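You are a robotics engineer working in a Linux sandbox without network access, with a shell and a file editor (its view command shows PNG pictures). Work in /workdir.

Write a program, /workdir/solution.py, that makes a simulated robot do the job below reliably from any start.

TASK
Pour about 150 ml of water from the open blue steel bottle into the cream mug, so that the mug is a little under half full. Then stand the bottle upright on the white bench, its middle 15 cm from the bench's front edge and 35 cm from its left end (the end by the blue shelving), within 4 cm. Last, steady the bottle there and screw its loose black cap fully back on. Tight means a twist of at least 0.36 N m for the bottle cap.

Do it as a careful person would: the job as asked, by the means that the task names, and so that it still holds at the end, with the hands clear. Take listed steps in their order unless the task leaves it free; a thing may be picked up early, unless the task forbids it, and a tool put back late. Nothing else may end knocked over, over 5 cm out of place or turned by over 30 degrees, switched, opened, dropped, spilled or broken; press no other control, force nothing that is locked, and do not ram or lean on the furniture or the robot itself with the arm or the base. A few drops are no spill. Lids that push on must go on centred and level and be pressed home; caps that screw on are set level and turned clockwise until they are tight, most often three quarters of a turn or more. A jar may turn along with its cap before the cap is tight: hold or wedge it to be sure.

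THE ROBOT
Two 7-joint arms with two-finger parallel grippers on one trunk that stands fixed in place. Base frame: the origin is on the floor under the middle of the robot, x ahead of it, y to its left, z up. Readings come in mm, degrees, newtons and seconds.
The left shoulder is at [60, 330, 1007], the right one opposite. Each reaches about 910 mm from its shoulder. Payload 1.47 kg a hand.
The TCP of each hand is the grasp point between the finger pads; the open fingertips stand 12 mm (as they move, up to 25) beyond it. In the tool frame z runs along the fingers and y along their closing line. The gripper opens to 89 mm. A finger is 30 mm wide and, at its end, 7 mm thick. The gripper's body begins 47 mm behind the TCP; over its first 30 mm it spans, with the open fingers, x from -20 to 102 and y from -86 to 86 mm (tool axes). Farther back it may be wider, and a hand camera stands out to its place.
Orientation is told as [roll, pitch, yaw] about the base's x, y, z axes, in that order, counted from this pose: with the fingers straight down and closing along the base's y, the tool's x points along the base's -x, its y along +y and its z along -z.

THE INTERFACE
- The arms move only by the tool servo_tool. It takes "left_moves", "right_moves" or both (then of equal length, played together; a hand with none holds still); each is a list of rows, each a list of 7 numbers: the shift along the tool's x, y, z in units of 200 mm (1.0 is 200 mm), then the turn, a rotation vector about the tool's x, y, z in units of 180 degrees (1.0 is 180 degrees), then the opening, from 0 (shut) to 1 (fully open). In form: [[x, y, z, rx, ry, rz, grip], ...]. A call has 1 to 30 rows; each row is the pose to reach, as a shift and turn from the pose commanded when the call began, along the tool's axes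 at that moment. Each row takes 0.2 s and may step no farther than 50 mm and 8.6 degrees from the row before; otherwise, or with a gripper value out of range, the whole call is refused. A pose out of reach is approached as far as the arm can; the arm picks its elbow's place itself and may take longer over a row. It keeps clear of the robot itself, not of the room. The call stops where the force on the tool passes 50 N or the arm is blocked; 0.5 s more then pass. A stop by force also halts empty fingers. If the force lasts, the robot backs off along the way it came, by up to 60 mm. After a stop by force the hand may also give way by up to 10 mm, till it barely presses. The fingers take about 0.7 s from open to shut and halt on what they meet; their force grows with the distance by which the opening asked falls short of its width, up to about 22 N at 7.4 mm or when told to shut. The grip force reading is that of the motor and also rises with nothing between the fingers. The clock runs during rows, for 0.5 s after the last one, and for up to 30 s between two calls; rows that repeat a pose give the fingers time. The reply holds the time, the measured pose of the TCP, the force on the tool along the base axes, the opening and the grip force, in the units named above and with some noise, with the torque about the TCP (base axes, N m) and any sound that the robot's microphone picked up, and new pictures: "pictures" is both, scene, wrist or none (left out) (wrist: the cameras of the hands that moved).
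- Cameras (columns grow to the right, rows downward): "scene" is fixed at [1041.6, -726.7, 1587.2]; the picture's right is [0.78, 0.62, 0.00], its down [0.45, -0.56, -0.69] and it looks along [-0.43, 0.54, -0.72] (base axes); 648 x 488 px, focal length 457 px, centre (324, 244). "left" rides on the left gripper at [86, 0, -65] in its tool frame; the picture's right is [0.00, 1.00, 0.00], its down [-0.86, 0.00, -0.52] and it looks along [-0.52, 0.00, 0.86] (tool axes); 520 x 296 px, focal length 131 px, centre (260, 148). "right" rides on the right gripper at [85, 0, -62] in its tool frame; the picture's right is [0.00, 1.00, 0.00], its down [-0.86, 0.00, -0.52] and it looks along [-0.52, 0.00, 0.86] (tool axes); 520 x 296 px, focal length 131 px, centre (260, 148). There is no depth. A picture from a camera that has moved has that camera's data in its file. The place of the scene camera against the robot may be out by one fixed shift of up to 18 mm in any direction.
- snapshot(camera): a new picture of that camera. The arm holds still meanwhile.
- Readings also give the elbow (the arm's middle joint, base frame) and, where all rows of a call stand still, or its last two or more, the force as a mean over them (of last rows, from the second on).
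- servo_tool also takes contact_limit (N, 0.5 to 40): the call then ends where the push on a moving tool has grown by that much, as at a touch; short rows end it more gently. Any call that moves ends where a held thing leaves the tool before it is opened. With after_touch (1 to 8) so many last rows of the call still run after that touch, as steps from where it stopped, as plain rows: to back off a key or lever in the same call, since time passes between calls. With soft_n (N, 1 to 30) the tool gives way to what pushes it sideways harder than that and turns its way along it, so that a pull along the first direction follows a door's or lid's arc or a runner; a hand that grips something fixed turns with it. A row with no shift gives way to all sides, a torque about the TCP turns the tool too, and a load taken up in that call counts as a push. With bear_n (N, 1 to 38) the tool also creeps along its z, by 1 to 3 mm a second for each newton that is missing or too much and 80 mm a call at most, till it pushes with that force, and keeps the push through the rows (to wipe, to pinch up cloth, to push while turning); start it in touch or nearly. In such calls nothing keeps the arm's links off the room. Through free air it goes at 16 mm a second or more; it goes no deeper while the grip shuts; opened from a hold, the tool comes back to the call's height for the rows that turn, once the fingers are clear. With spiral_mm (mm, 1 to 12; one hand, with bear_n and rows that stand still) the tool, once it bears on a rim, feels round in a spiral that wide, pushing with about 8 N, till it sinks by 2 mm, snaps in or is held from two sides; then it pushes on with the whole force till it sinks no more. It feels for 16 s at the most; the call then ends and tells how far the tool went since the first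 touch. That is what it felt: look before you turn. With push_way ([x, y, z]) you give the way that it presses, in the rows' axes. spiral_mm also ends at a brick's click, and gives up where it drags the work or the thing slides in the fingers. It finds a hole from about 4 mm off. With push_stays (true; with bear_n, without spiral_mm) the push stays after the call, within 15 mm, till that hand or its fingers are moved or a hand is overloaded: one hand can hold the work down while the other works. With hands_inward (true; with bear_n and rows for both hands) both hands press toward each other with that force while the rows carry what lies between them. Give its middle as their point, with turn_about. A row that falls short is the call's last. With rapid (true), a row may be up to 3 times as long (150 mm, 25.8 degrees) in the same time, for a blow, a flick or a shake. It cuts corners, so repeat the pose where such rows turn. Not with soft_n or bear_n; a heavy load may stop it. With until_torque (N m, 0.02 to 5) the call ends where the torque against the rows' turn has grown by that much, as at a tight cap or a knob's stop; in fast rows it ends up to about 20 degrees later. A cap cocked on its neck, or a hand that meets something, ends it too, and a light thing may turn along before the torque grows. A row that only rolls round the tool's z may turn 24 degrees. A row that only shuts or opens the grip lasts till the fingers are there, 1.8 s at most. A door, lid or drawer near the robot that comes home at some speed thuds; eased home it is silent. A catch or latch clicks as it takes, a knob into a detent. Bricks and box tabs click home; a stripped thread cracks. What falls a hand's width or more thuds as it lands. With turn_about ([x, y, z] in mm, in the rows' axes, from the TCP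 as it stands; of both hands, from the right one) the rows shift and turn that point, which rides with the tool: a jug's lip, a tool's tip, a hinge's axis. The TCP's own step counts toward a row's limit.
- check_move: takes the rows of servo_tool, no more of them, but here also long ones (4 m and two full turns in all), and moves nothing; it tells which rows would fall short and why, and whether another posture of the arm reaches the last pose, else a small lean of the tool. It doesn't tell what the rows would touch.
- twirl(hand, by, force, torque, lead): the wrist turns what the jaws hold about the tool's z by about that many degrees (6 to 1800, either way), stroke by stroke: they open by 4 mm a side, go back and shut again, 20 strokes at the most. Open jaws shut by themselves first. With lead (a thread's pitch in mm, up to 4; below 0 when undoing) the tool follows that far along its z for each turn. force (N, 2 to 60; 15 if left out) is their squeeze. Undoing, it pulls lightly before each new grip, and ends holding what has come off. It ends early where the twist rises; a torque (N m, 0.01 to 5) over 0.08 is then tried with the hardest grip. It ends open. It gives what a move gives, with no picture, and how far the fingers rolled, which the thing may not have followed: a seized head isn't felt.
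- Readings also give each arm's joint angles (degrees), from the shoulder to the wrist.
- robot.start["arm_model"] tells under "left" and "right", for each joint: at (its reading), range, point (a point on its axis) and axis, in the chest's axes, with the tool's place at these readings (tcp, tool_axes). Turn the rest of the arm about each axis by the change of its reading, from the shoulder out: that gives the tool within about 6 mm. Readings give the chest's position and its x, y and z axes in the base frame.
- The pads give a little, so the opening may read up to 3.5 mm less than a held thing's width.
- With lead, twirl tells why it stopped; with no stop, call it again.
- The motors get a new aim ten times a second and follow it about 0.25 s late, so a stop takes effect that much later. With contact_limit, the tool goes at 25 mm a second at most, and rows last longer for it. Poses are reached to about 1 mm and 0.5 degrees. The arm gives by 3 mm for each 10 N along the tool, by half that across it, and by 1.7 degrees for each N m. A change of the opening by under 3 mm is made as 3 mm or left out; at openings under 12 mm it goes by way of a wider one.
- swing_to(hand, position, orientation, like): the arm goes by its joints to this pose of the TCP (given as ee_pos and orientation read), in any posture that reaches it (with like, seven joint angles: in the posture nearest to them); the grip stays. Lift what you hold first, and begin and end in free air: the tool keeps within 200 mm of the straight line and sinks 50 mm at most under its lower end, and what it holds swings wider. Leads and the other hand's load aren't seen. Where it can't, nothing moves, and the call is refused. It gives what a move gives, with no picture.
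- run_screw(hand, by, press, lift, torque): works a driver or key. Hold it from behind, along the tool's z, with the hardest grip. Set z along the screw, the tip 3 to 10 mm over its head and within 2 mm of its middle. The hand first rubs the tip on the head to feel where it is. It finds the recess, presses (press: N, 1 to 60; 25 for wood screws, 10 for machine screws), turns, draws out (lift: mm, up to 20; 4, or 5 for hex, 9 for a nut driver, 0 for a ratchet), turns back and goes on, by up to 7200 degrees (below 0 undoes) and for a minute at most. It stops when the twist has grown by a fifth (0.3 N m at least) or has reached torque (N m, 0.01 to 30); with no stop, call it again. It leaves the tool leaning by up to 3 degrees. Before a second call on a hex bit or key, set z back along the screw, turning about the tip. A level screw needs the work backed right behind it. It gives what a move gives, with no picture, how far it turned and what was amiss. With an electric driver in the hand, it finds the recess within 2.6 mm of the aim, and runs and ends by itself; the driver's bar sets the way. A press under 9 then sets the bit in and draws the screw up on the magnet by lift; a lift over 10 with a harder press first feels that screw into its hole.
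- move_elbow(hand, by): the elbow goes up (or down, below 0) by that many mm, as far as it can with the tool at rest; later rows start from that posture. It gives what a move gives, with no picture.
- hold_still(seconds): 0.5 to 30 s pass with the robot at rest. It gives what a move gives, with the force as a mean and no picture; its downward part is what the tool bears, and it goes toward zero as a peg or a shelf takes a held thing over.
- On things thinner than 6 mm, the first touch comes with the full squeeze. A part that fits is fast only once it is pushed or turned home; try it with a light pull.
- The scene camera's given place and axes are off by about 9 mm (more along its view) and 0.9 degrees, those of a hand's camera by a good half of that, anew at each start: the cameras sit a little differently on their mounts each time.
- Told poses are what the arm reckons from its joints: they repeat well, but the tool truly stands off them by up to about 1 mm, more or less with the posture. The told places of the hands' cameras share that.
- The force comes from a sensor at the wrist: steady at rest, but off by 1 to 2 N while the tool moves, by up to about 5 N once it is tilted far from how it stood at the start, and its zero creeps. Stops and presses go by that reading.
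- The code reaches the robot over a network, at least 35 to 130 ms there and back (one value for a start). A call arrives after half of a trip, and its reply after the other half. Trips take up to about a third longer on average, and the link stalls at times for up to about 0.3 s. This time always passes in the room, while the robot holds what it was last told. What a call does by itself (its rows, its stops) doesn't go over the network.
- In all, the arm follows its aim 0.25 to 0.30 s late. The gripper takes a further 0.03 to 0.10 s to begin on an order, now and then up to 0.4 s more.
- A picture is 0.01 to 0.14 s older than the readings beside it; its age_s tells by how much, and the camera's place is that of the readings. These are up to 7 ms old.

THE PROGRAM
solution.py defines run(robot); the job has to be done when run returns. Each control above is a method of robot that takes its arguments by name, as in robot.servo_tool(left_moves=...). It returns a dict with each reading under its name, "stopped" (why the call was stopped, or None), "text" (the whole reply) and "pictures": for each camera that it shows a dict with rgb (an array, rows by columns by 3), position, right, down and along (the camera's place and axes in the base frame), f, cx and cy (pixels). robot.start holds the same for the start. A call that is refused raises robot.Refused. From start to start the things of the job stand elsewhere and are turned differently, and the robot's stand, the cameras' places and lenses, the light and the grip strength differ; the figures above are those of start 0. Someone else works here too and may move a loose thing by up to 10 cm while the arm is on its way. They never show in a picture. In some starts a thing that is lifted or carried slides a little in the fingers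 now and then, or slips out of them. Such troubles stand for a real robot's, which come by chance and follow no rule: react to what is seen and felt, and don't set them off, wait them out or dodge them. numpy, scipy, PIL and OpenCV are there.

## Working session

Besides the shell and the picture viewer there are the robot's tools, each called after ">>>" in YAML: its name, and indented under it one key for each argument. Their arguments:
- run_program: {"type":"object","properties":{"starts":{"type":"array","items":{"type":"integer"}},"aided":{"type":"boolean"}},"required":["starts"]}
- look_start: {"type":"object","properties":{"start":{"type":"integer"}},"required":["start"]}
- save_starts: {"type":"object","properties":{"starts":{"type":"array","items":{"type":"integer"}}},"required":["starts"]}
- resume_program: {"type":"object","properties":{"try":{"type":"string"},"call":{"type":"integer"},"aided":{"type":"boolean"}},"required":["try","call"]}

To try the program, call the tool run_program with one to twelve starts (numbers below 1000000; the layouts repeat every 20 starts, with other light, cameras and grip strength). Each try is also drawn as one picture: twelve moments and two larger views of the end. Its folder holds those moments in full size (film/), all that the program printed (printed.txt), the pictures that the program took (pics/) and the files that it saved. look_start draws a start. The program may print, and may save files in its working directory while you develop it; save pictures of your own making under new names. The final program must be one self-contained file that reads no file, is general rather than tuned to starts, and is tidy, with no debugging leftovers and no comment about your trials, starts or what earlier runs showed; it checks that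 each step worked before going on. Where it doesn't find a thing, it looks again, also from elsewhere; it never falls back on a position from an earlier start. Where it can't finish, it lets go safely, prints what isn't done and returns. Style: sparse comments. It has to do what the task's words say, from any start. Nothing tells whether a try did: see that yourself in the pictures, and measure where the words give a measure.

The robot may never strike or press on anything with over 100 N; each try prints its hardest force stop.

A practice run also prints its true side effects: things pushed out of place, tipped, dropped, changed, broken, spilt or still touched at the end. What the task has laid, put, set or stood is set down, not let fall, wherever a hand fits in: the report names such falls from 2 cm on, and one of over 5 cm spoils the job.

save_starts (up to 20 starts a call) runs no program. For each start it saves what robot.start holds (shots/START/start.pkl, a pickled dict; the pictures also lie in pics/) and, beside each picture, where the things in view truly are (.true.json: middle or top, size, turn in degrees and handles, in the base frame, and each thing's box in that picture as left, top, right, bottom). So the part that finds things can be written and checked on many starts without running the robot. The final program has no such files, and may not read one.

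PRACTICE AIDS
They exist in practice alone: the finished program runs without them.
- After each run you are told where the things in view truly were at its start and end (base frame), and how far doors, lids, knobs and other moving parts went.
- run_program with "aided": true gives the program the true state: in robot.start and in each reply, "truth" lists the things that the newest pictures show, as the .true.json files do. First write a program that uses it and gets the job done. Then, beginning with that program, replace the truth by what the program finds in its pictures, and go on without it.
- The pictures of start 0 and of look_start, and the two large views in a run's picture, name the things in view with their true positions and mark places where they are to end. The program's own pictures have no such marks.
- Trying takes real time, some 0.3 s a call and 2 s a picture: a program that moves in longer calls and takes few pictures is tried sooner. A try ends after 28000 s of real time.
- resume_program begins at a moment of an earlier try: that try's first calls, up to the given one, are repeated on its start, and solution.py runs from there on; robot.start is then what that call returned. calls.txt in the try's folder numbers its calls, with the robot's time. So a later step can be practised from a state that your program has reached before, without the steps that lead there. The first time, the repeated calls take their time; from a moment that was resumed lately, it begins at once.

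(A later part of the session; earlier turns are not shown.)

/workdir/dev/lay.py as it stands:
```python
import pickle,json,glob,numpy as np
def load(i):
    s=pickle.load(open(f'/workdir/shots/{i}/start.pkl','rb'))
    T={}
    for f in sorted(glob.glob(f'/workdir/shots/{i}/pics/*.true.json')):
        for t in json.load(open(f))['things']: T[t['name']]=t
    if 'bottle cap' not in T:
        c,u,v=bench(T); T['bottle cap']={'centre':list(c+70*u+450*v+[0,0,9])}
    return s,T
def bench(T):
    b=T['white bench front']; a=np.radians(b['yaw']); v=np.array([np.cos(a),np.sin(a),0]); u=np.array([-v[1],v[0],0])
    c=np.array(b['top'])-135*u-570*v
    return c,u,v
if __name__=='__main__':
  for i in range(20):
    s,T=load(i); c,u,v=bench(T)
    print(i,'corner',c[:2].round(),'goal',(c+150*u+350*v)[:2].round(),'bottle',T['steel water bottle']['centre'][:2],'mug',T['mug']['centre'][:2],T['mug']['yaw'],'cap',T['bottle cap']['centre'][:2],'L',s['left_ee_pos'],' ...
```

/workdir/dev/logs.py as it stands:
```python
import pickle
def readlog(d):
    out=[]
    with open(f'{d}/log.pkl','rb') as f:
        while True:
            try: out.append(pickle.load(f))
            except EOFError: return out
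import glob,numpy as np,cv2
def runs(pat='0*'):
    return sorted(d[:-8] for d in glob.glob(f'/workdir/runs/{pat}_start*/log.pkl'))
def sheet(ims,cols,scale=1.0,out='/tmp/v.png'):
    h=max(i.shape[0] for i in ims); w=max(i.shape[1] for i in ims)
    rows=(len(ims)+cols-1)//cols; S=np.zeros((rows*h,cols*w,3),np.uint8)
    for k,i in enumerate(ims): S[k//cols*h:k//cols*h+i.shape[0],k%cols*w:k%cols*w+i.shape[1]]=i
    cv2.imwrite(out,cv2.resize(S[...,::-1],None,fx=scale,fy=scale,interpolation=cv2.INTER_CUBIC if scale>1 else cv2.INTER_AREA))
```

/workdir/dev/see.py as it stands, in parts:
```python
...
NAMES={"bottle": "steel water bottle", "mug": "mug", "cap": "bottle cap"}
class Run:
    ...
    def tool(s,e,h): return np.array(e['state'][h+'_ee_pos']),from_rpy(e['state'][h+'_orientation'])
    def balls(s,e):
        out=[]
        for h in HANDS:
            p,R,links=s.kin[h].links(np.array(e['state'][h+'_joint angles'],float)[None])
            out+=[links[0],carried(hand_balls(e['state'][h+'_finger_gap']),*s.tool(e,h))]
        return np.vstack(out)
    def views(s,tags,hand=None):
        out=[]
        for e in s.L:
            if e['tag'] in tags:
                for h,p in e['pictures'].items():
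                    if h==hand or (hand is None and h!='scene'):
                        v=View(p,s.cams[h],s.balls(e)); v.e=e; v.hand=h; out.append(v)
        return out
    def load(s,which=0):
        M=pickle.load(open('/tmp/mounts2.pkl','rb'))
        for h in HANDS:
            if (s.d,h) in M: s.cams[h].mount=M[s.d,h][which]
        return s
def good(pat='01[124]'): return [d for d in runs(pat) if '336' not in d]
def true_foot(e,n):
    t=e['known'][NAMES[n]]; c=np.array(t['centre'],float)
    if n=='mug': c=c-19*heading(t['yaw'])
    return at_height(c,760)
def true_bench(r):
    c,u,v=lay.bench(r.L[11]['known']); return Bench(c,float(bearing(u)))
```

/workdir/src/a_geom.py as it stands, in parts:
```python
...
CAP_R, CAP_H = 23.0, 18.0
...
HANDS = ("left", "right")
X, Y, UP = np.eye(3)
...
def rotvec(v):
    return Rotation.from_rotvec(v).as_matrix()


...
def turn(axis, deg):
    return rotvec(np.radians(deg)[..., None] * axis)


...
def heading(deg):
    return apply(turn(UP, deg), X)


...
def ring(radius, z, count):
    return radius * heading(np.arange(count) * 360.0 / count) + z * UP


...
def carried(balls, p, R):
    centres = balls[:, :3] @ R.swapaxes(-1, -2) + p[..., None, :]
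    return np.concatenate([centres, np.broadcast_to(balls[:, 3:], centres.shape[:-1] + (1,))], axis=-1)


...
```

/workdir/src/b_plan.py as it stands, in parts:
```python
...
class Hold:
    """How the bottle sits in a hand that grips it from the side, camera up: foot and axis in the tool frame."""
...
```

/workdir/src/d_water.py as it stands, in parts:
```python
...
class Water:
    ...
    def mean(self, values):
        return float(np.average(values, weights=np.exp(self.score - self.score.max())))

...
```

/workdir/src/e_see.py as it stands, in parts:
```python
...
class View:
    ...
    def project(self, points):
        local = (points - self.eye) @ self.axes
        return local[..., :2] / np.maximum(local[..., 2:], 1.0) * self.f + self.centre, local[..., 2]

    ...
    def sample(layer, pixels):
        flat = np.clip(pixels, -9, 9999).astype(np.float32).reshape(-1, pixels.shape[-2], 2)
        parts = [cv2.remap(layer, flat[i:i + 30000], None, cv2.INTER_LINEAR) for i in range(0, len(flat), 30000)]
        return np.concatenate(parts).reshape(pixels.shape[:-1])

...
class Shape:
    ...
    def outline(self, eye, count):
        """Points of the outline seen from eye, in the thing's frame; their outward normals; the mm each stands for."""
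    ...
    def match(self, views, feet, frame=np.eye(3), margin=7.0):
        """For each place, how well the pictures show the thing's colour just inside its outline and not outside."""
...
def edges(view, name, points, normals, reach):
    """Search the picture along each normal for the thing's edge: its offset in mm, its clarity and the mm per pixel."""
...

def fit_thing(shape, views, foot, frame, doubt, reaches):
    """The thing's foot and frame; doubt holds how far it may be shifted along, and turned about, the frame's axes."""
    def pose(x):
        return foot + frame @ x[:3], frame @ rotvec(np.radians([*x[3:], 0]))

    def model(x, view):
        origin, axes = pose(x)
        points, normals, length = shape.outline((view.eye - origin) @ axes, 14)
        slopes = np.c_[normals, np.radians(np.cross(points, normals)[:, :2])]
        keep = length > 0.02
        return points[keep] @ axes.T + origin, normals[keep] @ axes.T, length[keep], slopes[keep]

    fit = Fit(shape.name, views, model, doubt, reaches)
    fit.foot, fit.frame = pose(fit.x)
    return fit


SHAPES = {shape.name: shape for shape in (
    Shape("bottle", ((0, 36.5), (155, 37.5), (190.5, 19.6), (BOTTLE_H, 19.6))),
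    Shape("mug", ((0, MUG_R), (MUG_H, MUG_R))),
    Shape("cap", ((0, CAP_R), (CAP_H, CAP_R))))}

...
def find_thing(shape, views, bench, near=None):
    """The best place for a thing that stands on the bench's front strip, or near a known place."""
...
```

```bash
cd /workdir/src; python3 - <<'E'
s=open('/workdir/src/e_see.py').read()
s=s.replace('''def fit_thing(shape, views, foot, frame, doubt, reaches):''','''def fit_thing(shape, views, foot, frame, doubt, reaches, pivot=0.0):''')
s=s.replace('''        return foot + frame @ x[:3], frame @ rotvec(np.radians([*x[3:], 0]))
''','''        axes = frame @ rotvec(np.radians([*x[3:], 0]))
        return foot + frame @ x[:3] + pivot * (frame - axes)[:, 2], axes
''').replace("np.cross(points, normals)[:, :2]","np.cross(points - pivot * UP, normals)[:, :2]")
s=s.replace("((0, CAP_R), (CAP_H, CAP_R))","((0, 22.2), (CAP_H, 22.2))")
open('/workdir/src/e_see.py','w').write(s)
E
cd ../dev; cat >> see.py <<'E'
def tuned(d):
    r=Run(d).load(1); F=pickle.load(open('/tmp/fing.pkl','rb'))
    for h in HANDS:
        e=[e for e in r.L if e['tag']=='tour' and h in e['pictures']][0]; p,R=r.tool(e,h); pic=e['pictures'][h]
        r.cams[h].mount[:3]-=np.array([pic['right'],pic['down'],pic['along']])@R@(F[d,h]-(0.67,0,-2.03))
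    return r
E
cat > p10.py <<'E'
from see import *
H=Hold((-118,0,0)); sh=SHAPES['bottle']; E=[]
for d in good():
    r=tuned(d); print(r.name,end=' ')
    for v in r.views(('held','tilted')):
        p,R=r.tool(v.e,v.hand); t=v.e['known'][NAMES['bottle']]; c=R.T@(np.array(t['centre'])-p)
        feet=p+(H.foot+np.arange(-60,16,2.)[:,None]*X)@R.T
        sc=sh.match([v],feet,R@H.frame,4.0); foot=feet[sc.argmax()]
        f=fit_thing(sh,[v],foot,R@H.frame,(3,1,5,2,4),(8,4,2),pivot=-(R.T@(foot-p))[0])
        ce=R.T@(f.foot+106.5*f.frame[:,2]-p); tl=np.degrees(np.arccos(f.frame[2,2]))
        E.append(np.r_[ce-c,tl-t['tilt'],f.support,sc.max(),f.seen])
        if v.e['tag']=='held': print('|',c.round(0),(ce-c).round(1),t['tilt'],f'{tl:.1f} s{f.support:.2f}',end=' ')
    print()
E=np.array(E); print(E.mean(0),E.std(0),E.min(0),E.max(0))
E
python3 p10.py | cut -c1-250
```

```text
011_start0 | [-11.   0.  -0.] [-0.2 -0.8  1.8] 1 0.7 s0.81 | [-11.   1.  -0.] [ 0.1 -1.3  1.3] 0 0.1 s0.85 | [-12.   1.   0.] [ 0.2 -1.6  0.6] 0 0.3 s0.85 | [-11.   0.   0.] [ 0.4 -1.2  1.6] 1 0.2 s0.75 
011_start1 | [-11.   0.   0.] [1.1 1.3 5.5] 0 8.4 s0.59 | [-12.  -0.   0.] [-0.1  0.9  2.8] 0 4.7 s0.63 | [-11.  -0.  -0.] [0.2 1.1 3.2] 1 5.1 s0.64 | [-12.   0.  -0.] [ 0.2 -0.6  0.8] 0 1.0 s0.80 
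012_start10 | [-41.  -1.  -3.] [-0.9  0.8 -1.2] 0 1.0 s0.82 | [-41.  -1.  -4.] [-0.3  0.4 -0.9] 0 2.0 s0.82 | [-41.  -1.  -7.] [-0.9  0.1 -2.8] 1 1.4 s0.72 | [-40.  -1.  -8.] [-0.9  2.2  0.3] 1 1.2 s0.66 
012_start11 | [-12.   0.   1.] [ 0.  -0.7  1.3] 0 1.2 s0.88 | [-14.   1.  -0.] [-0.1 -0.8  1.6] 0 1.6 s0.78 | [-14.   0.  -0.] [-0.3 -0.8  1.8] 0 1.7 s0.76 | [-15.  -0.   0.] [0.1 0.  0.7] 0 1.1 s0.77 
012_start12 | [-11.  -0.   0.] [ 0.3 -0.   1.6] 0 1.3 s0.80 | [-13.   0.  -1.] [ 0.2 -0.3  1.2] 0 0.8 s0.82 | [-17.  -0.  -3.] [0.4 0.3 2.4] 2 3.1 s0.75 | [-16.  -0.  -3.] [0.4 0.7 1.5] 2 3.1 s0.70 
012_start13 | [-12.   0.  -0.] [1.3 0.4 0.8] 0 0.4 s0.73 | [-11.   1.  -1.] [0.5 0.2 0.5] 0 0.5 s0.73 | [-12.   1.  -0.] [1.2 0.2 0.7] 0 0.6 s0.73 | [-11.  -0.  -0.] [ 0.3  0.6 -0.1] 1 0.7 s0.67 
012_start2 | [-12.   0.  -1.] [ 0.7 -0.8  2.5] 0 1.5 s0.72 | [-12.  -0.   0.] [0.9 0.  1.6] 0 1.7 s0.69 | [-13.   0.   0.] [ 1.  -0.8  1.7] 0 1.5 s0.69 | [-12.  -0.  -1.] [1.1 0.5 2.3] 0 1.5 s0.65 
012_start3 | [-12.   0.  -0.] [ 0.8 -0.2  1.1] 0 1.1 s0.79 | [-12.   0.   0.] [ 1.1 -0.6  0.9] 0 1.1 s0.78 | [-12.   1.   0.] [ 1.1 -0.7  0.8] 0 1.3 s0.78 | [-12.   1.  -1.] [ 1.3 -0.7  1.1] 0 0.5 s0.77 
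012_start4 | [-11.  -0.  -0.] [0.3 0.2 1.5] 0 1.0 s0.91 | [-11.   1.   0.] [-0.1 -0.4  0.7] 0 0.8 s0.73 | [-12.   0.  -0.] [ 0.4 -0.6  0.9] 0 0.4 s0.73 | [-11.   0.   0.] [ 0.2 -0.4  0.9] 0 0.9 s0.88 
012_start5 | [-11.  -0.  -0.] [0.7 0.4 2.2] 0 1.1 s0.89 | [-15.   0.  -1.] [0.6 0.3 2.5] 1 1.8 s0.63 | [-16.   1.  -1.] [1.  0.2 2.4] 1 1.9 s0.62 | [-16.  -0.  -1.] [ 1.5 -0.3  2. ] 1 1.5 s0.67 
012_start6 | [-11.   1.  -1.] [ 0.5 -0.5  1.7] 0 1.3 s0.72 | [-11.  -0.  -1.] [0.9 0.3 2. ] 0 1.4 s0.74 | [-11.  -0.  -1.] [1.  0.4 2.1] 0 1.0 s0.76 | [-11.   1.  -1.] [ 0.2 -0.2  1.9] 0 0.9 s0.67 
012_start7 | [-12.  -0.  -0.] [ 0.9 -0.7  0.9] 0 1.1 s0.78 | [-12.   0.   1.] [ 0.3 -0.7 -0.5] 0 0.7 s0.77 | [-12.  -0.   0.] [ 0.8 -0.3  0.2] 0 0.5 s0.78 | [-13.  -0.  -0.] [ 0.6 -0.9  1.4] 1 2.4 s0.75 
012_start8 | [-14.   1.  -0.] [ 0.3 -0.7  2.3] 0 1.3 s0.77 | [-14.   0.   0.] [-0.3 -0.8  2.5] 0 1.2 s0.84 | [-14.  -0.   1.] [ 0.2 -0.3  1.9] 0 1.4 s0.83 | [-14.   0.  -0.] [-0.5  0.3  2.1] 0 0.7 s0.80 
012_start9 | [-11.   0.   1.] [ 1.5 -0.8 -0.3] 0 0.6 s0.73 | [-12.  -0.   0.] [ 0.8 -0.3  0.3] 0 0.4 s0.62 | [-12.   0.  -0.] [ 0.7 -0.8  0.6] 1 0.2 s0.62 | [-15.   0.  -1.] [ 1.7 -0.4  1.6] 1 1.8 s0.68 
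014_start112 | [-11.  -0.   0.] [2.1 0.2 1.4] 0 1.4 s0.67 | [-11.   0.  -0.] [1.8 0.  1.7] 0 1.3 s0.70 | [-11.  -0.   0.] [1.7 0.5 0.8] 0 1.0 s0.73 | [-10.   0.   1.] [ 1.4  0.1 -0.1] 0 0.8 s0.64 
014_start14 | [-10.  -0.  -0.] [-0.5 -0.   1.3] 0 1.1 s0.65 | [-11.  -1.   0.] [-0.2  0.9  0.2] 0 0.3 s0.68 | [-11.   0.   1.] [ 0.   0.2 -0.1] 0 0.5 s0.69 | [-11.  -1.   0.] [ 0.1  0.4 -0.3] 0 0.5 s0.64 
014_start15 | [-11.  -0.  -0.] [ 0.5 -0.5  1.4] 0 1.2 s0.76 | [-11.   0.  -1.] [ 1.  -1.2  1.7] 0 1.3 s0.78 | [-11.  -0.  -1.] [ 0.6 -0.4  1.7] 0 1.3 s0.73 | [-11.  -0.  -1.] [1.1 0.1 0.6] 1 0.5 s0.70 
014_start16 | [-12.  -0.   1.] [ 0.6 -0.7  0.8] 0 1.0 s0.74 | [-12.   0.  -0.] [2.5 0.3 0.1] 0 0.9 s0.49 | [-12.  -0.  -3.] [1.4 0.3 1.5] 1 1.5 s0.43 | [-13.  -1.  -4.] [-0.2 -0.9  2.2] 1 4.8 s0.71 
014_start17 | [-11.   1.   0.] [ 0.2 -1.3  2. ] 0 0.9 s0.69 | [-11.   1.   0.] [ 0.6 -1.   1.9] 0 0.5 s0.72 | [-11.   1.  -0.] [ 0.5 -0.3  2.1] 0 0.8 s0.68 | [-11.   0.   0.] [ 0.4 -0.5  2.4] 0 0.6 s0.73 
014_start18 | [-12.  -0.   0.] [0.5 0.2 1.1] 0 1.3 s0.81 | [-12.   0.   1.] [ 0.4 -0.5  0.9] 0 1.0 s0.81 | [-11.   0.   0.] [ 0.2 -0.6  1.4] 1 1.6 s0.78 | [-12.  -0.   1.] [0.3 0.2 0.5] 0 0.8 s0.77 
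014_start19 | [-11.  -1.   1.] [-0.7 -0.  -0.1] 0 1.1 s0.75 | [-12.  -1.   0.] [-0.3  0.1 -0.1] 0 0.7 s0.78 | [-15.  -1.   0.] [-0.1 -0.   0.3] 1 2.3 s0.75 | [-14.  -0.  -0.] [-0.3 -0.   0.7] 2 2.5 s0.73 
014_start23 | [-11.  -1.  -0.] [0.5 0.1 1.2] 0 0.9 s0.74 | [-12.  -0.  -0.] [ 0.4 -0.2  1.1] 0 1.1 s0.73 | [-11.   1.  -0.] [-0.4 -1.2  1.6] 0 1.1 s0.72 | [-11.  -0.  -0.] [-0.1  0.2  0.7] 0 0.4 s0.65 
014_start230 | [-12.  -0.  -0.] [-0.6 -0.3  1.6] 0 0.5 s0.73 | [-51.   1.   2.] [-2.   0.4 -0.9] 0 1.4 s0.89 | [-53.   2.  -5.] [-0.9 -0.6 -0.9] 4 6.6 s0.82 | [-56.   1.  -3.] [-0.9  0.3  0.8] 2 1.9 s0.82 
014_start45 | [-12.   0.  -0.] [ 1.1 -0.2  0.3] 0 1.0 s0.79 | [-11.   0.   0.] [ 0.8  0.9 -0.2] 0 0.7 s0.67 | [-12.   0.  -0.] [ 1.3  0.9 -0.5] 0 0.9 s0.69 | [-11.  -0.   1.] [ 0.6  0.4 -0.7] 0 0.6 s0.64 
014_start67 | [-12.  -0.  -0.] [ 0.1 -0.6 -0.2] 0 0.6 s0.85 | [-12.  -0.  -1.] [ 0.7 -0.1 -0.5] 0 0.5 s0.82 | [-12.   0.  -1.] [ 0.4 -0.1 -0.1] 0 0.5 s0.82 | [-11.  -0.  -0.] [-0.  -0.4  1.4] 0 1.0 s0.75 
[ 0.41 -0.03  0.81  0.56  0.7   0.53  0.45] [0.7  0.73 1.24 1.03 0.11 0.07 0.06] [-1.97 -2.15 -2.97 -0.87  0.36  0.28  0.31] [2.48 2.16 5.5  8.42 0.91 0.67 0.57]
```

```bash
cd /workdir/dev; cat >> see.py <<'E'
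def draw(v,sh,f,reach=2,sc=2,im=None):
    im=cv2.resize(((v.raw/255.)**0.7*255).astype(np.uint8),None,fx=sc,fy=sc,interpolation=cv2.INTER_CUBIC) if im is None else im
    P,N,L=sh.outline((v.eye-f.foot)@f.frame,14); k=L>0.02; P,N=P[k]@f.frame.T+f.foot,N[k]@f.frame.T
    o,c,mm,vis=edges(v,sh.name,P,N,reach)
    for a,b,cc,s in zip(v.project(P)[0],v.project(P+o[:,None]*N)[0],c,vis):
        if np.abs(a).max()>2000: continue
        cv2.circle(im,tuple(((a+.5)*sc-.5).round().astype(int).tolist()),1,(255,0,0) if s else (120,120,120),-1)
        if s and cc>0.3: cv2.circle(im,tuple(((b+.5)*sc-.5).round().astype(int).tolist()),1,(0,255,0),-1)
    return im
E
cat > p11.py <<'E'
from see import *
H=Hold((-118,0,0)); sh=SHAPES['bottle']; ims=[]
for d,i in (('011_start1',0),('014_start16',3),('012_start5',1),('014_start16',5)):
    r=tuned('/workdir/runs/'+d)
    v=r.views(('held','tilted'))[i]
    p,R=r.tool(v.e,v.hand)
    feet=p+(H.foot+np.arange(-60,16,2.)[:,None]*X)@R.T
    sc=sh.match([v],feet,R@H.frame,4.0); foot=feet[sc.argmax()]
    f=fit_thing(sh,[v],foot,R@H.frame,(3,1,5,2,4),(8,4,2),pivot=-(R.T@(foot-p))[0])
    ims.append(draw(v,sh,f,sc=3)[:800,480:1100]); print(f.x)
sheet(ims,4,0.75)
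E
python3 p11.py
```

```text
[-4.9   1.19 -4.86  2.19  8.13]
[ 0.26  0.37 -2.56  0.06 -0.24]
[-0.79  0.3   0.94  0.13  1.75]
[  1.1    0.12 -13.26  -0.41   1.44]
```

View /tmp/v.png

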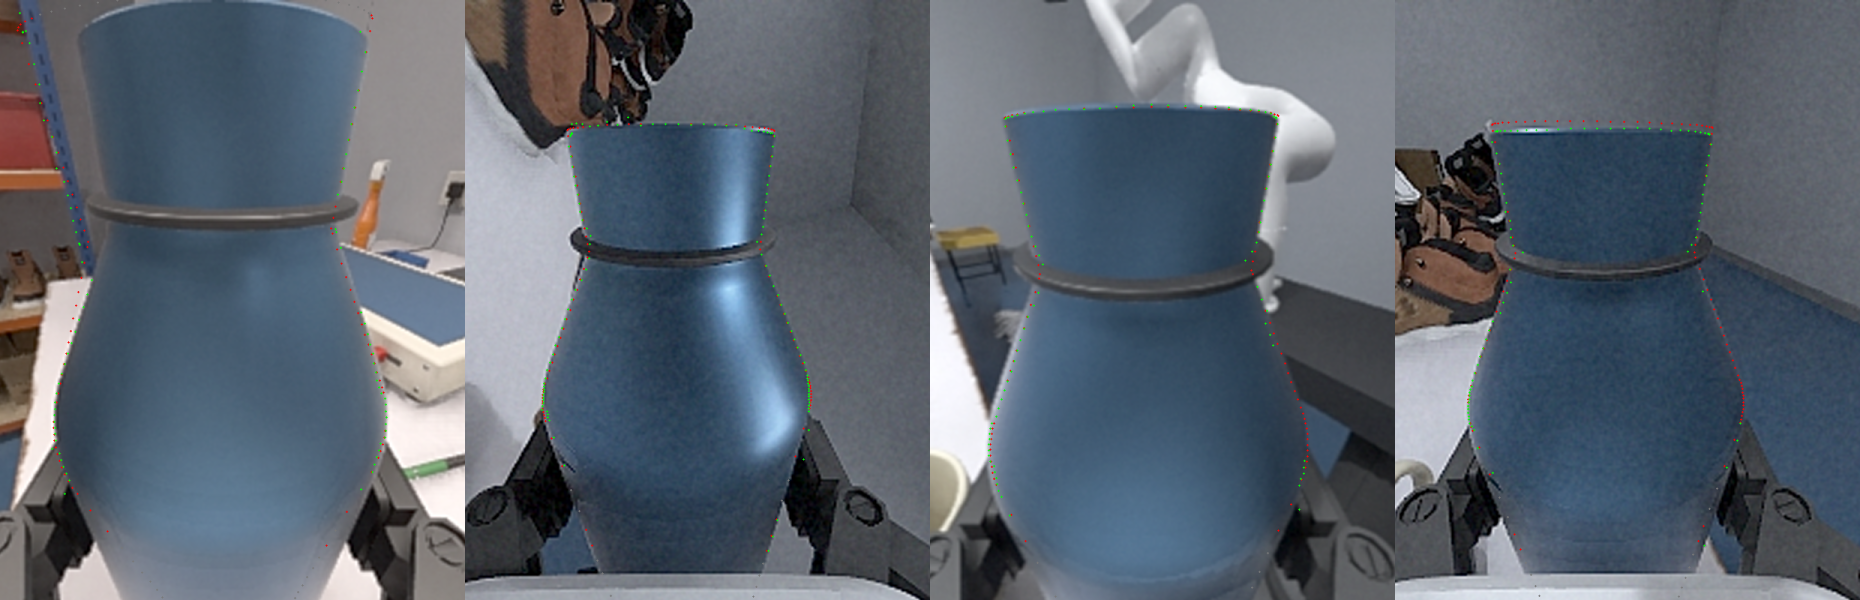

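```bash
cd /workdir/dev; cat > p10.py <<'E'
from see import *
H=Hold((-118,0,0)); sh=SHAPES['bottle']; E=[]
mg=float(sys.argv[1])
for d in good():
    r=tuned(d)
    for v in r.views(('held','tilted')):
        p,R=r.tool(v.e,v.hand); t=v.e['known'][NAMES['bottle']]; c=R.T@(np.array(t['centre'])-p)
        best=[]
        for tilt in (-6,-3,0,3,6):
            fr=R@H.frame@turn(Y,tilt); hs=np.arange(100,185,1.5)
            feet=p-hs[:,None]*fr[:,2]
            sc=sh.match([v],feet,fr,mg)-0.003*abs(tilt); best.append((sc.max(),tilt,hs[sc.argmax()]))
        s,tilt,h=max(best); fr=R@H.frame@turn(Y,tilt)
        f=fit_thing(sh,[v],p-h*fr[:,2],fr,(2,0.7,4,1.5,2.5),(3,2,1.5),pivot=h)
        ce=R.T@(f.foot+106.5*f.frame[:,2]-p); tl=np.degrees(np.arccos(f.frame[2,2]))
        E.append(np.r_[ce-c,tl-t['tilt'],f.support,s,f.seen])
        if np.abs(E[-1][:4]).max()>3: print(r.name,v.e['tag'],c.round(0),E[-1],tilt,h,f.x)
E=np.array(E); print(E.mean(0),E.std(0),E.min(0),E.max(0))
E
python3 p10.py 2 | cut -c1-250; python3 p10.py 3 | cut -c1-250
```

```text
012_start10 tilted [-41.   0.  -4.] [ 0.26 -0.33  4.52 -0.59  0.56  0.39  0.35] 6 148.0 [ 2.38 -0.64  0.62  0.44 -1.46]
012_start10 tilted [-41.   0.  -7.] [-0.45 -1.23  9.19  0.61  0.52  0.22  0.34] 6 148.0 [ 2.87 -0.55  0.01 -0.76  0.34]
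012_start10 held [-41.  -1.  -7.] [-1.66  0.49  9.7   5.63  0.6   0.25  0.34] 6 148.0 [ 2.14  0.01 -0.72 -0.13  0.61]
012_start10 held [-40.  -1.  -8.] [-1.51  1.07  9.41  5.08  0.57  0.3   0.33] 6 148.0 [ 2.75  0.31 -0.27  0.24  0.16]
012_start13 held [-11.  -0.  -0.] [14.7   0.62 -1.22  0.49  0.3   0.39  0.5 ] 0 100.0 [ 1.52  0.55 -3.2  -0.21 -1.21]
014_start14 tilted [-11.   0.   1.] [13.24 -0.06  0.07 -0.54  0.1   0.33  0.44] 0 100.0 [-0.56  0.22 -4.28 -0.44 -0.3 ]
014_start16 held [-13.  -1.  -4.] [-0.23 -0.83  2.48  3.88  0.72  0.5   0.55] 3 119.5 [ 2.21 -1.15  0.24 -1.14  1.74]
014_start45 tilted [-11.  -0.   0.] [ 0.14  0.85 -3.39  0.48  0.49  0.41  0.46] -6 115.0 [ 2.51  0.38 -2.87 -0.02  3.8 ]
[ 0.5  -0.03  0.81  0.43  0.69  0.5   0.45] [1.6  0.64 1.6  0.86 0.12 0.08 0.06] [-1.97 -1.98 -3.39 -0.89  0.1   0.22  0.31] [14.7   1.64  9.7   5.63  0.91  0.65  0.57]
012_start10 tilted [-41.   0.  -7.] [-0.44 -1.21  9.15  0.6   0.52  0.31  0.34] 6 146.5 [ 2.89 -0.55 -1.48 -0.74  0.32]
012_start10 held [-41.  -1.  -7.] [41.01  0.37  4.49  4.57  0.04  0.31  0.48] 3 104.5 [ 2.36 -0.19 -1.36  0.29  2.56]
012_start10 held [-40.  -1.  -8.] [-1.54  1.13  9.39  5.05  0.57  0.36  0.33] 6 149.5 [2.75 0.33 1.2  0.28 0.13]
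012_start12 tilted [-17.   0.  -3.] [ 1.31  0.16  3.01 -0.66  0.57  0.63  0.48] 6 124.0 [ 0.81  0.04  2.02  0.59 -2.31]
012_start13 held [-11.   1.  -1.] [ 1.28 -0.73  4.32  2.08  0.46  0.39  0.59] 6 118.0 [-3.43  0.28  1.12 -0.24 -3.93]
012_start13 held [-12.   1.  -0.] [14.2  -0.41 -0.41  0.91  0.37  0.38  0.47] -3 100.0 [ 0.53  0.43 -4.54 -0.02  2.13]
012_start13 held [-11.  -0.  -0.] [14.7   0.62 -1.22  0.49  0.3   0.47  0.5 ] 0 100.0 [ 1.52  0.55 -3.2  -0.21 -1.21]
014_start16 held [-12.  -0.  -3.] [13.41  0.37  2.14  1.14  0.28  0.48  0.5 ] 3 100.0 [ 0.55  0.21 -5.26 -0.41 -0.92]
014_start45 tilted [-12.  -0.  -0.] [ 9.03  0.68  0.86 -0.53  0.29  0.46  0.45] 0 104.5 [-0.4   0.19 -4.89 -0.14  0.94]
014_start45 tilted [-11.  -0.   0.] [ 0.13  0.84 -3.42  0.46  0.46  0.48  0.5 ] -6 112.0 [ 2.34  0.37 -5.87 -0.04  3.78]
[ 0.88 -0.04  0.81  0.45  0.68  0.53  0.45] [3.65 0.63 1.45 0.83 0.13 0.07 0.06] [-1.97 -1.53 -3.42 -1.18  0.04  0.3   0.31] [41.01  1.64  9.39  5.05  0.91  0.66  0.59]
```

```bash
cd /workdir/dev; cat > p10.py <<'E'
from see import *
H=Hold((-118,0,0)); sh=SHAPES['bottle']; E=[]
def held_bottle(v,p,R):
    fr=R@H.frame; hs=np.arange(80,190,0.5)
    front=heading(np.linspace(-45,45,9))
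    def warm(r,z): return v.sample(v.contrast['mug'],v.project(p+(r*front+(z-hs)[:,None,None]*UP)@fr.T)[0]).mean(1)/3
    sc=warm(23,191.5)-np.maximum(warm(19.6,198),warm(23.5,183))
    h=hs[sc.argmax()]
    f=fit_thing(sh,[v],p-h*fr[:,2],fr,(3,0.7,2,1.5,3),eval(sys.argv[1]),pivot=h)
    return f,sc.max(),h,sc[np.abs(hs-h)>6].max()
for d in good():
    r=tuned(d)
    for v in r.views(('held','tilted')):
        p,R=r.tool(v.e,v.hand); t=v.e['known'][NAMES['bottle']]; c=R.T@(np.array(t['centre'])-p)
        f,s,h,s2=held_bottle(v,p,R)
        ce=R.T@(f.foot+106.5*f.frame[:,2]-p); tl=np.degrees(np.arccos(f.frame[2,2]))
        E.append(np.r_[ce-c,tl-t['tilt'],f.support,s,s2,f.seen,106.5-h-c[0]])
        if np.abs(E[-1][:4]).max()>3: print(r.name,v.e['tag'],c.round(0),E[-1],h,f.x)
E=np.array(E); print(E.mean(0),E.std(0),E.min(0),E.max(0),sep='\n')
E
python3 p10.py 4,3,2,1.5 | cut -c1-250
```

```text
011_start1 held [-12.  -0.   0.] [0.   0.86 2.77 4.57 0.62 0.62 0.04 0.45 2.8 ] 115.5 [-2.07  0.67 -2.83  1.22  4.4 ]
012_start10 tilted [-41.   0.  -7.] [-0.48 -1.61  3.96  0.85  0.6   0.59  0.23  0.31 -7.92] 155.5 [ 6.29 -0.65  7.35 -0.96  3.26]
014_start16 held [-13.  -1.  -4.] [-0.23 -0.83  2.19  3.66  0.72  0.67  0.03  0.55  0.1 ] 119.0 [ 2.42 -1.15 -0.37 -1.13  4.52]
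014_start17 tilted [-11.   0.  -0.] [ 0.63 -0.62  3.1  -0.29  0.66  0.57  0.06  0.43  2.55] 114.5 [-2.91 -0.33 -1.93  0.19  0.85]
[ 0.42 -0.01  0.87  0.44  0.7   0.59  0.05  0.45  2.88]
[0.65 0.65 1.08 0.78 0.11 0.04 0.07 0.06 1.82]
[-1.8  -2.   -2.11 -0.88  0.33  0.45  0.01  0.31 -8.5 ]
[2.15 1.71 3.96 4.57 0.91 0.68 0.33 0.57 8.  ]
```

```bash
cd /workdir/dev; cat > p12.py <<'E'
from see import *
sh=SHAPES['mug']; ims=[]
for d in good():
    r=tuned(d); b=true_bench(r)
    v=r.views(('tilted',))[0]; p,R=r.tool(v.e,v.hand); t=true_foot(v.e,'mug')
    v.balls=np.vstack([v.balls,carried(Hold((-118,0,0)).balls[-6:],p,R)]); v.aim()
    f=find_thing(sh,[v],b,t+(3,-2,0))
    ims.append((f.support,np.vstack([draw(v,sh,f,4,sc=1),cv2.cvtColor((v.likeness['mug']*255).astype(np.uint8),cv2.COLOR_GRAY2RGB)]),r.name,(f.foot-t).round(1),f.score,f.seen,f.second))
ims.sort(key=lambda x:x[0])
for i in ims: print(round(i[0],2),*i[2:4],np.array(i[4:]))
sheet([i[1] for i in ims[:6]],3,1.2)
E
python3 p12.py
```

```text
0.15 012_start11 [1.4 1.1 0. ] [0.39 0.43 0.29]
0.24 014_start15 [0.6 2.1 0. ] [0.37 0.42 0.4 ]
0.28 012_start12 [1.5 0.7 0. ] [0.39 0.42 0.26]
0.29 014_start17 [2.8 1.5 0. ] [0.51 0.41 0.27]
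0.35 012_start9 [-0.3 -1.2  0. ] [0.42 0.46 0.18]
0.36 014_start112 [ 2.5 -0.7  0. ] [0.52 0.41 0.26]
0.36 012_start7 [-0.1  1.6  0. ] [0.44 0.38 0.4 ]
0.37 012_start6 [ 0.3  2.2 -0. ] [0.33 0.42 0.4 ]
0.41 012_start4 [-0.3  1.2 -0. ] [0.5  0.53 0.24]
0.42 012_start5 [-1.5 -1.5  0.2] [0.55 0.64 0.25]
0.45 014_start67 [0.  1.4 0.1] [0.47 0.43 0.21]
0.47 014_start45 [0.6 0.1 0.5] [0.52 0.81 0.39]
0.49 014_start14 [2.9 2.1 0.7] [0.5  0.81 0.4 ]
0.52 012_start8 [-0.6  0.   0.4] [0.51 0.83 0.4 ]
0.52 014_start16 [-1.4  0.   0.1] [0.48 0.42 0.26]
0.54 014_start18 [1.  0.1 0. ] [0.47 0.36 0.4 ]
0.57 012_start3 [ 1.1 -0.2  0.1] [0.43 0.3  0.23]
0.6 014_start230 [-1.   0.3  0.3] [0.64 0.66 0.38]
0.61 012_start13 [ 0.5 -1.6  0.5] [0.49 0.73 0.3 ]
0.63 012_start10 [-1.  -0.7  0.5] [0.71 0.68 0.36]
0.66 014_start19 [-3.3 -1.2  0.4] [0.63 0.57 0.3 ]
0.73 014_start23 [ 0.   0.3 -0.1] [0.49 0.28 0.33]
0.77 011_start0 [1.9 1.  0.2] [0.52 0.31 0.28]
0.84 012_start2 [ 1.   0.7 -0.1] [0.52 0.27 0.16]
0.98 011_start1 [-1.4 -2.2 -0. ] [0.45 0.25 0.37]
```

View /tmp/v.png

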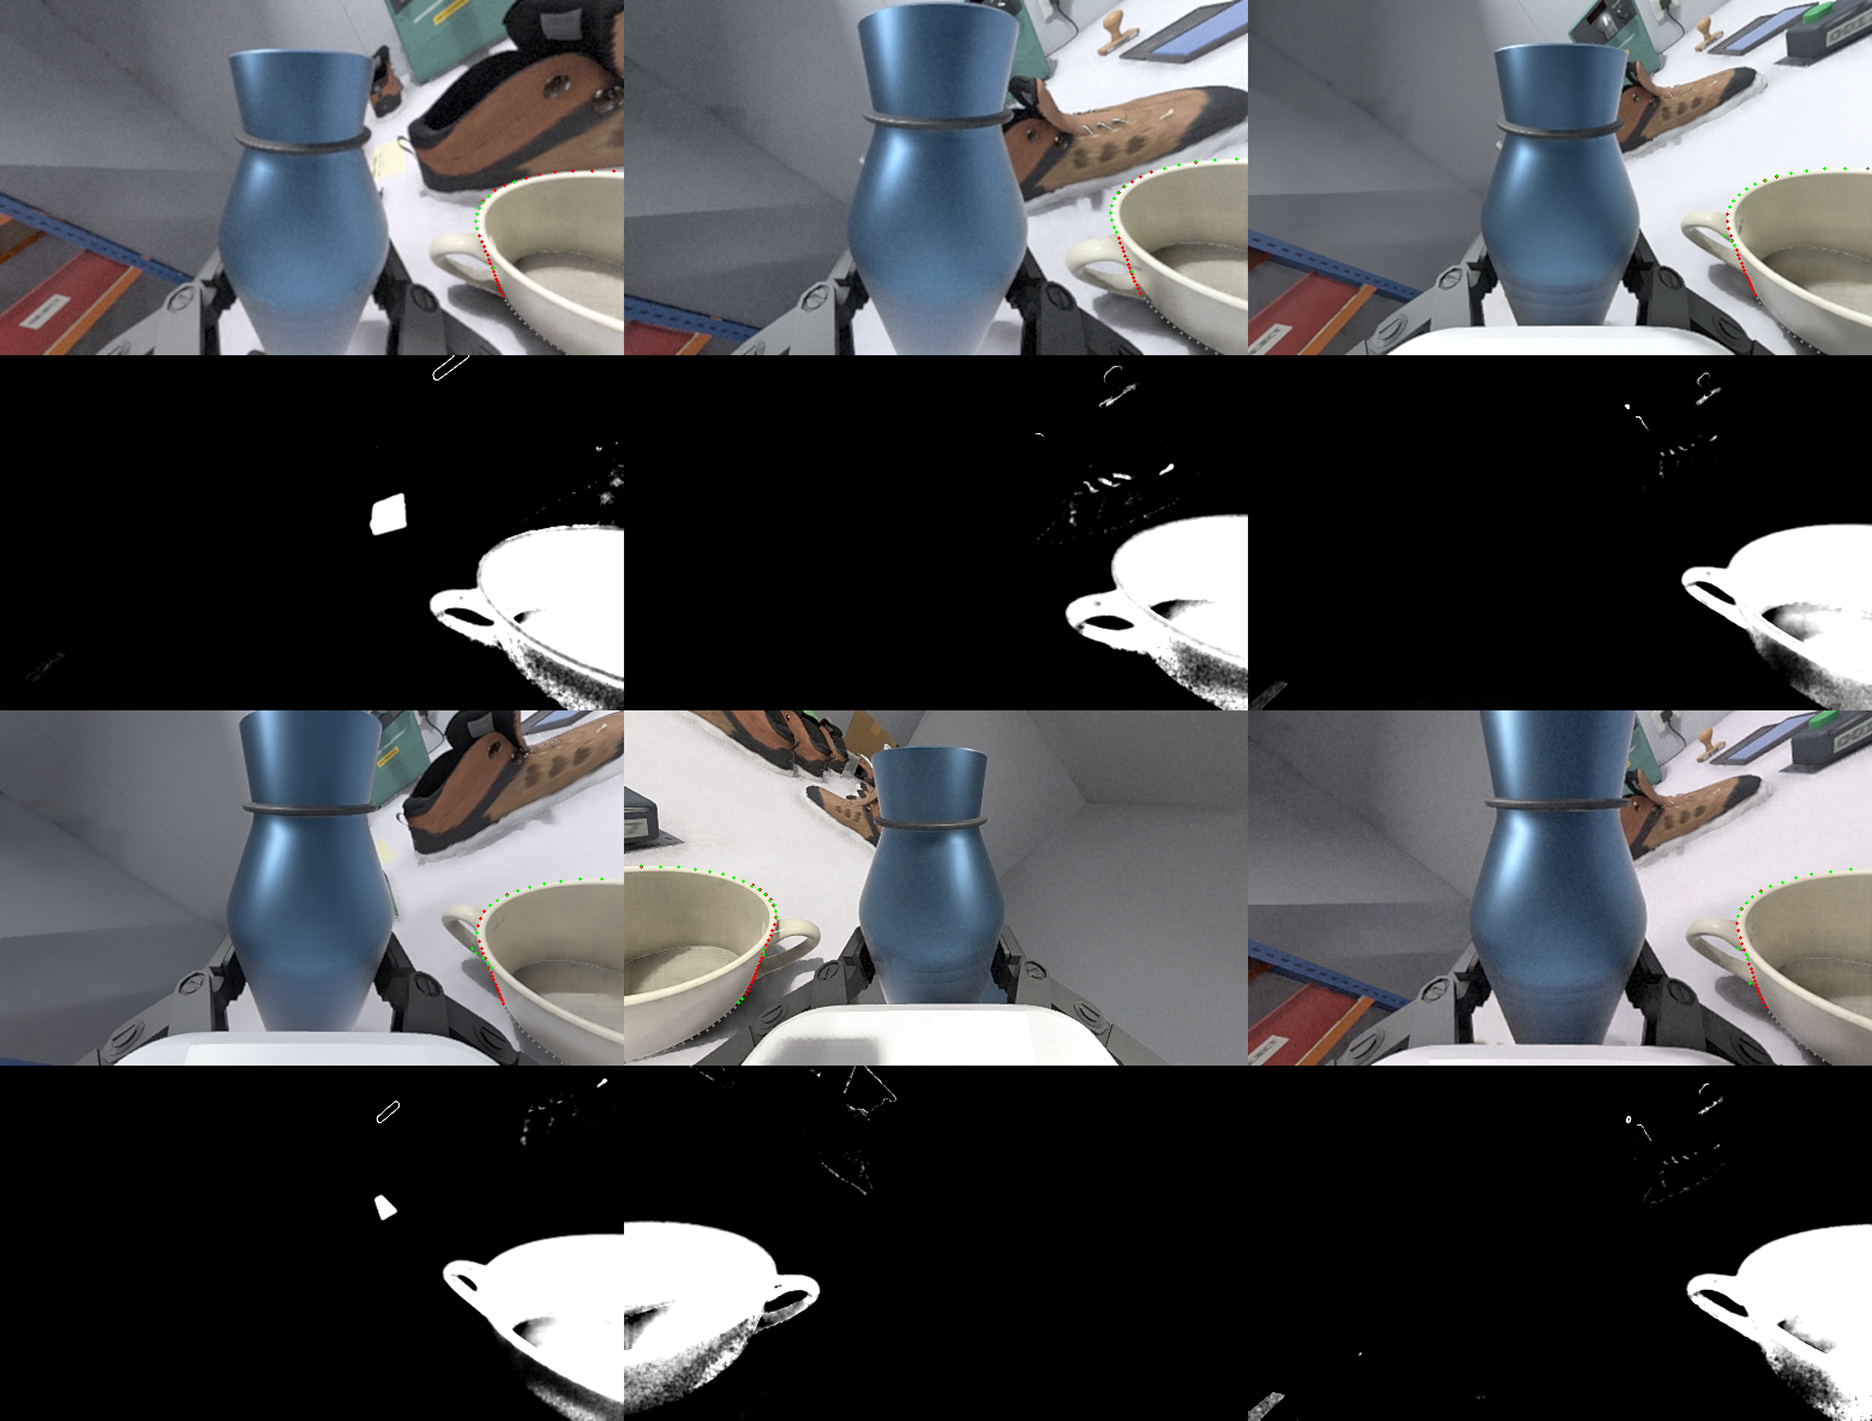

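```bash
cd /workdir/dev; cat > p13.py <<'E'
from see import *
import collections
sh=SHAPES['bottle']; ims=[]; S=collections.defaultdict(list)
capb=np.c_[ring(12,17,6),np.full(6,15.0)]
for d in good():
    r=tuned(d); b=true_bench(r); V=r.views(('neck','neck over'))[:2]
    if len(V)<2: continue
    for v in V:
        p,R=r.tool(v.e,v.hand); v.balls=np.vstack([v.balls,carried(capb,p,R)]); v.aim()
    t=true_foot(V[0].e,'bottle'); top=t+213*UP; 
    for key,vs in (('neck',V[:1]),('over',V[1:]),('both',V)):
      for tl in (0.05,1.0):
        f=fit_thing(sh,vs,t+(1.5,-1,0),np.eye(3),(5,5,0.3,tl,tl),(4,3,2,1.5),pivot=92)
        S[key,tl].append(np.r_[R.T@(f.foot+213*f.frame[:,2]-top),f.x[3:],f.support])
    ims+=[draw(v,sh,f,2,sc=3)[90:700,500:1060] for v in V]
for k,a in S.items(): print(k,np.mean(a,0),np.std(a,0))
sheet(ims[:8],4,0.85)
E
python3 p13.py
```

```text
('neck', 0.05) [-0.52 -0.02  0.08 -0.    0.    0.58] [0.97 0.79 0.04 0.   0.   0.11]
('neck', 1.0) [ 0.51 -0.23  0.09 -0.83  0.09  0.69] [0.85 0.63 0.06 1.41 0.61 0.09]
('over', 0.05) [-1.36 -0.25  0.06  0.    0.    0.51] [1.23 0.59 0.03 0.   0.   0.06]
('over', 1.0) [-1.24 -0.16  0.07  0.01  0.15  0.5 ] [1.27 0.72 0.03 0.21 0.24 0.07]
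('both', 0.05) [-0.58 -0.14  0.12 -0.    0.    0.54] [0.82 0.66 0.07 0.   0.   0.04]
('both', 1.0) [ 0.5  -0.16  0.11 -0.46  0.37  0.59] [0.85 0.61 0.08 1.21 0.48 0.05]
```

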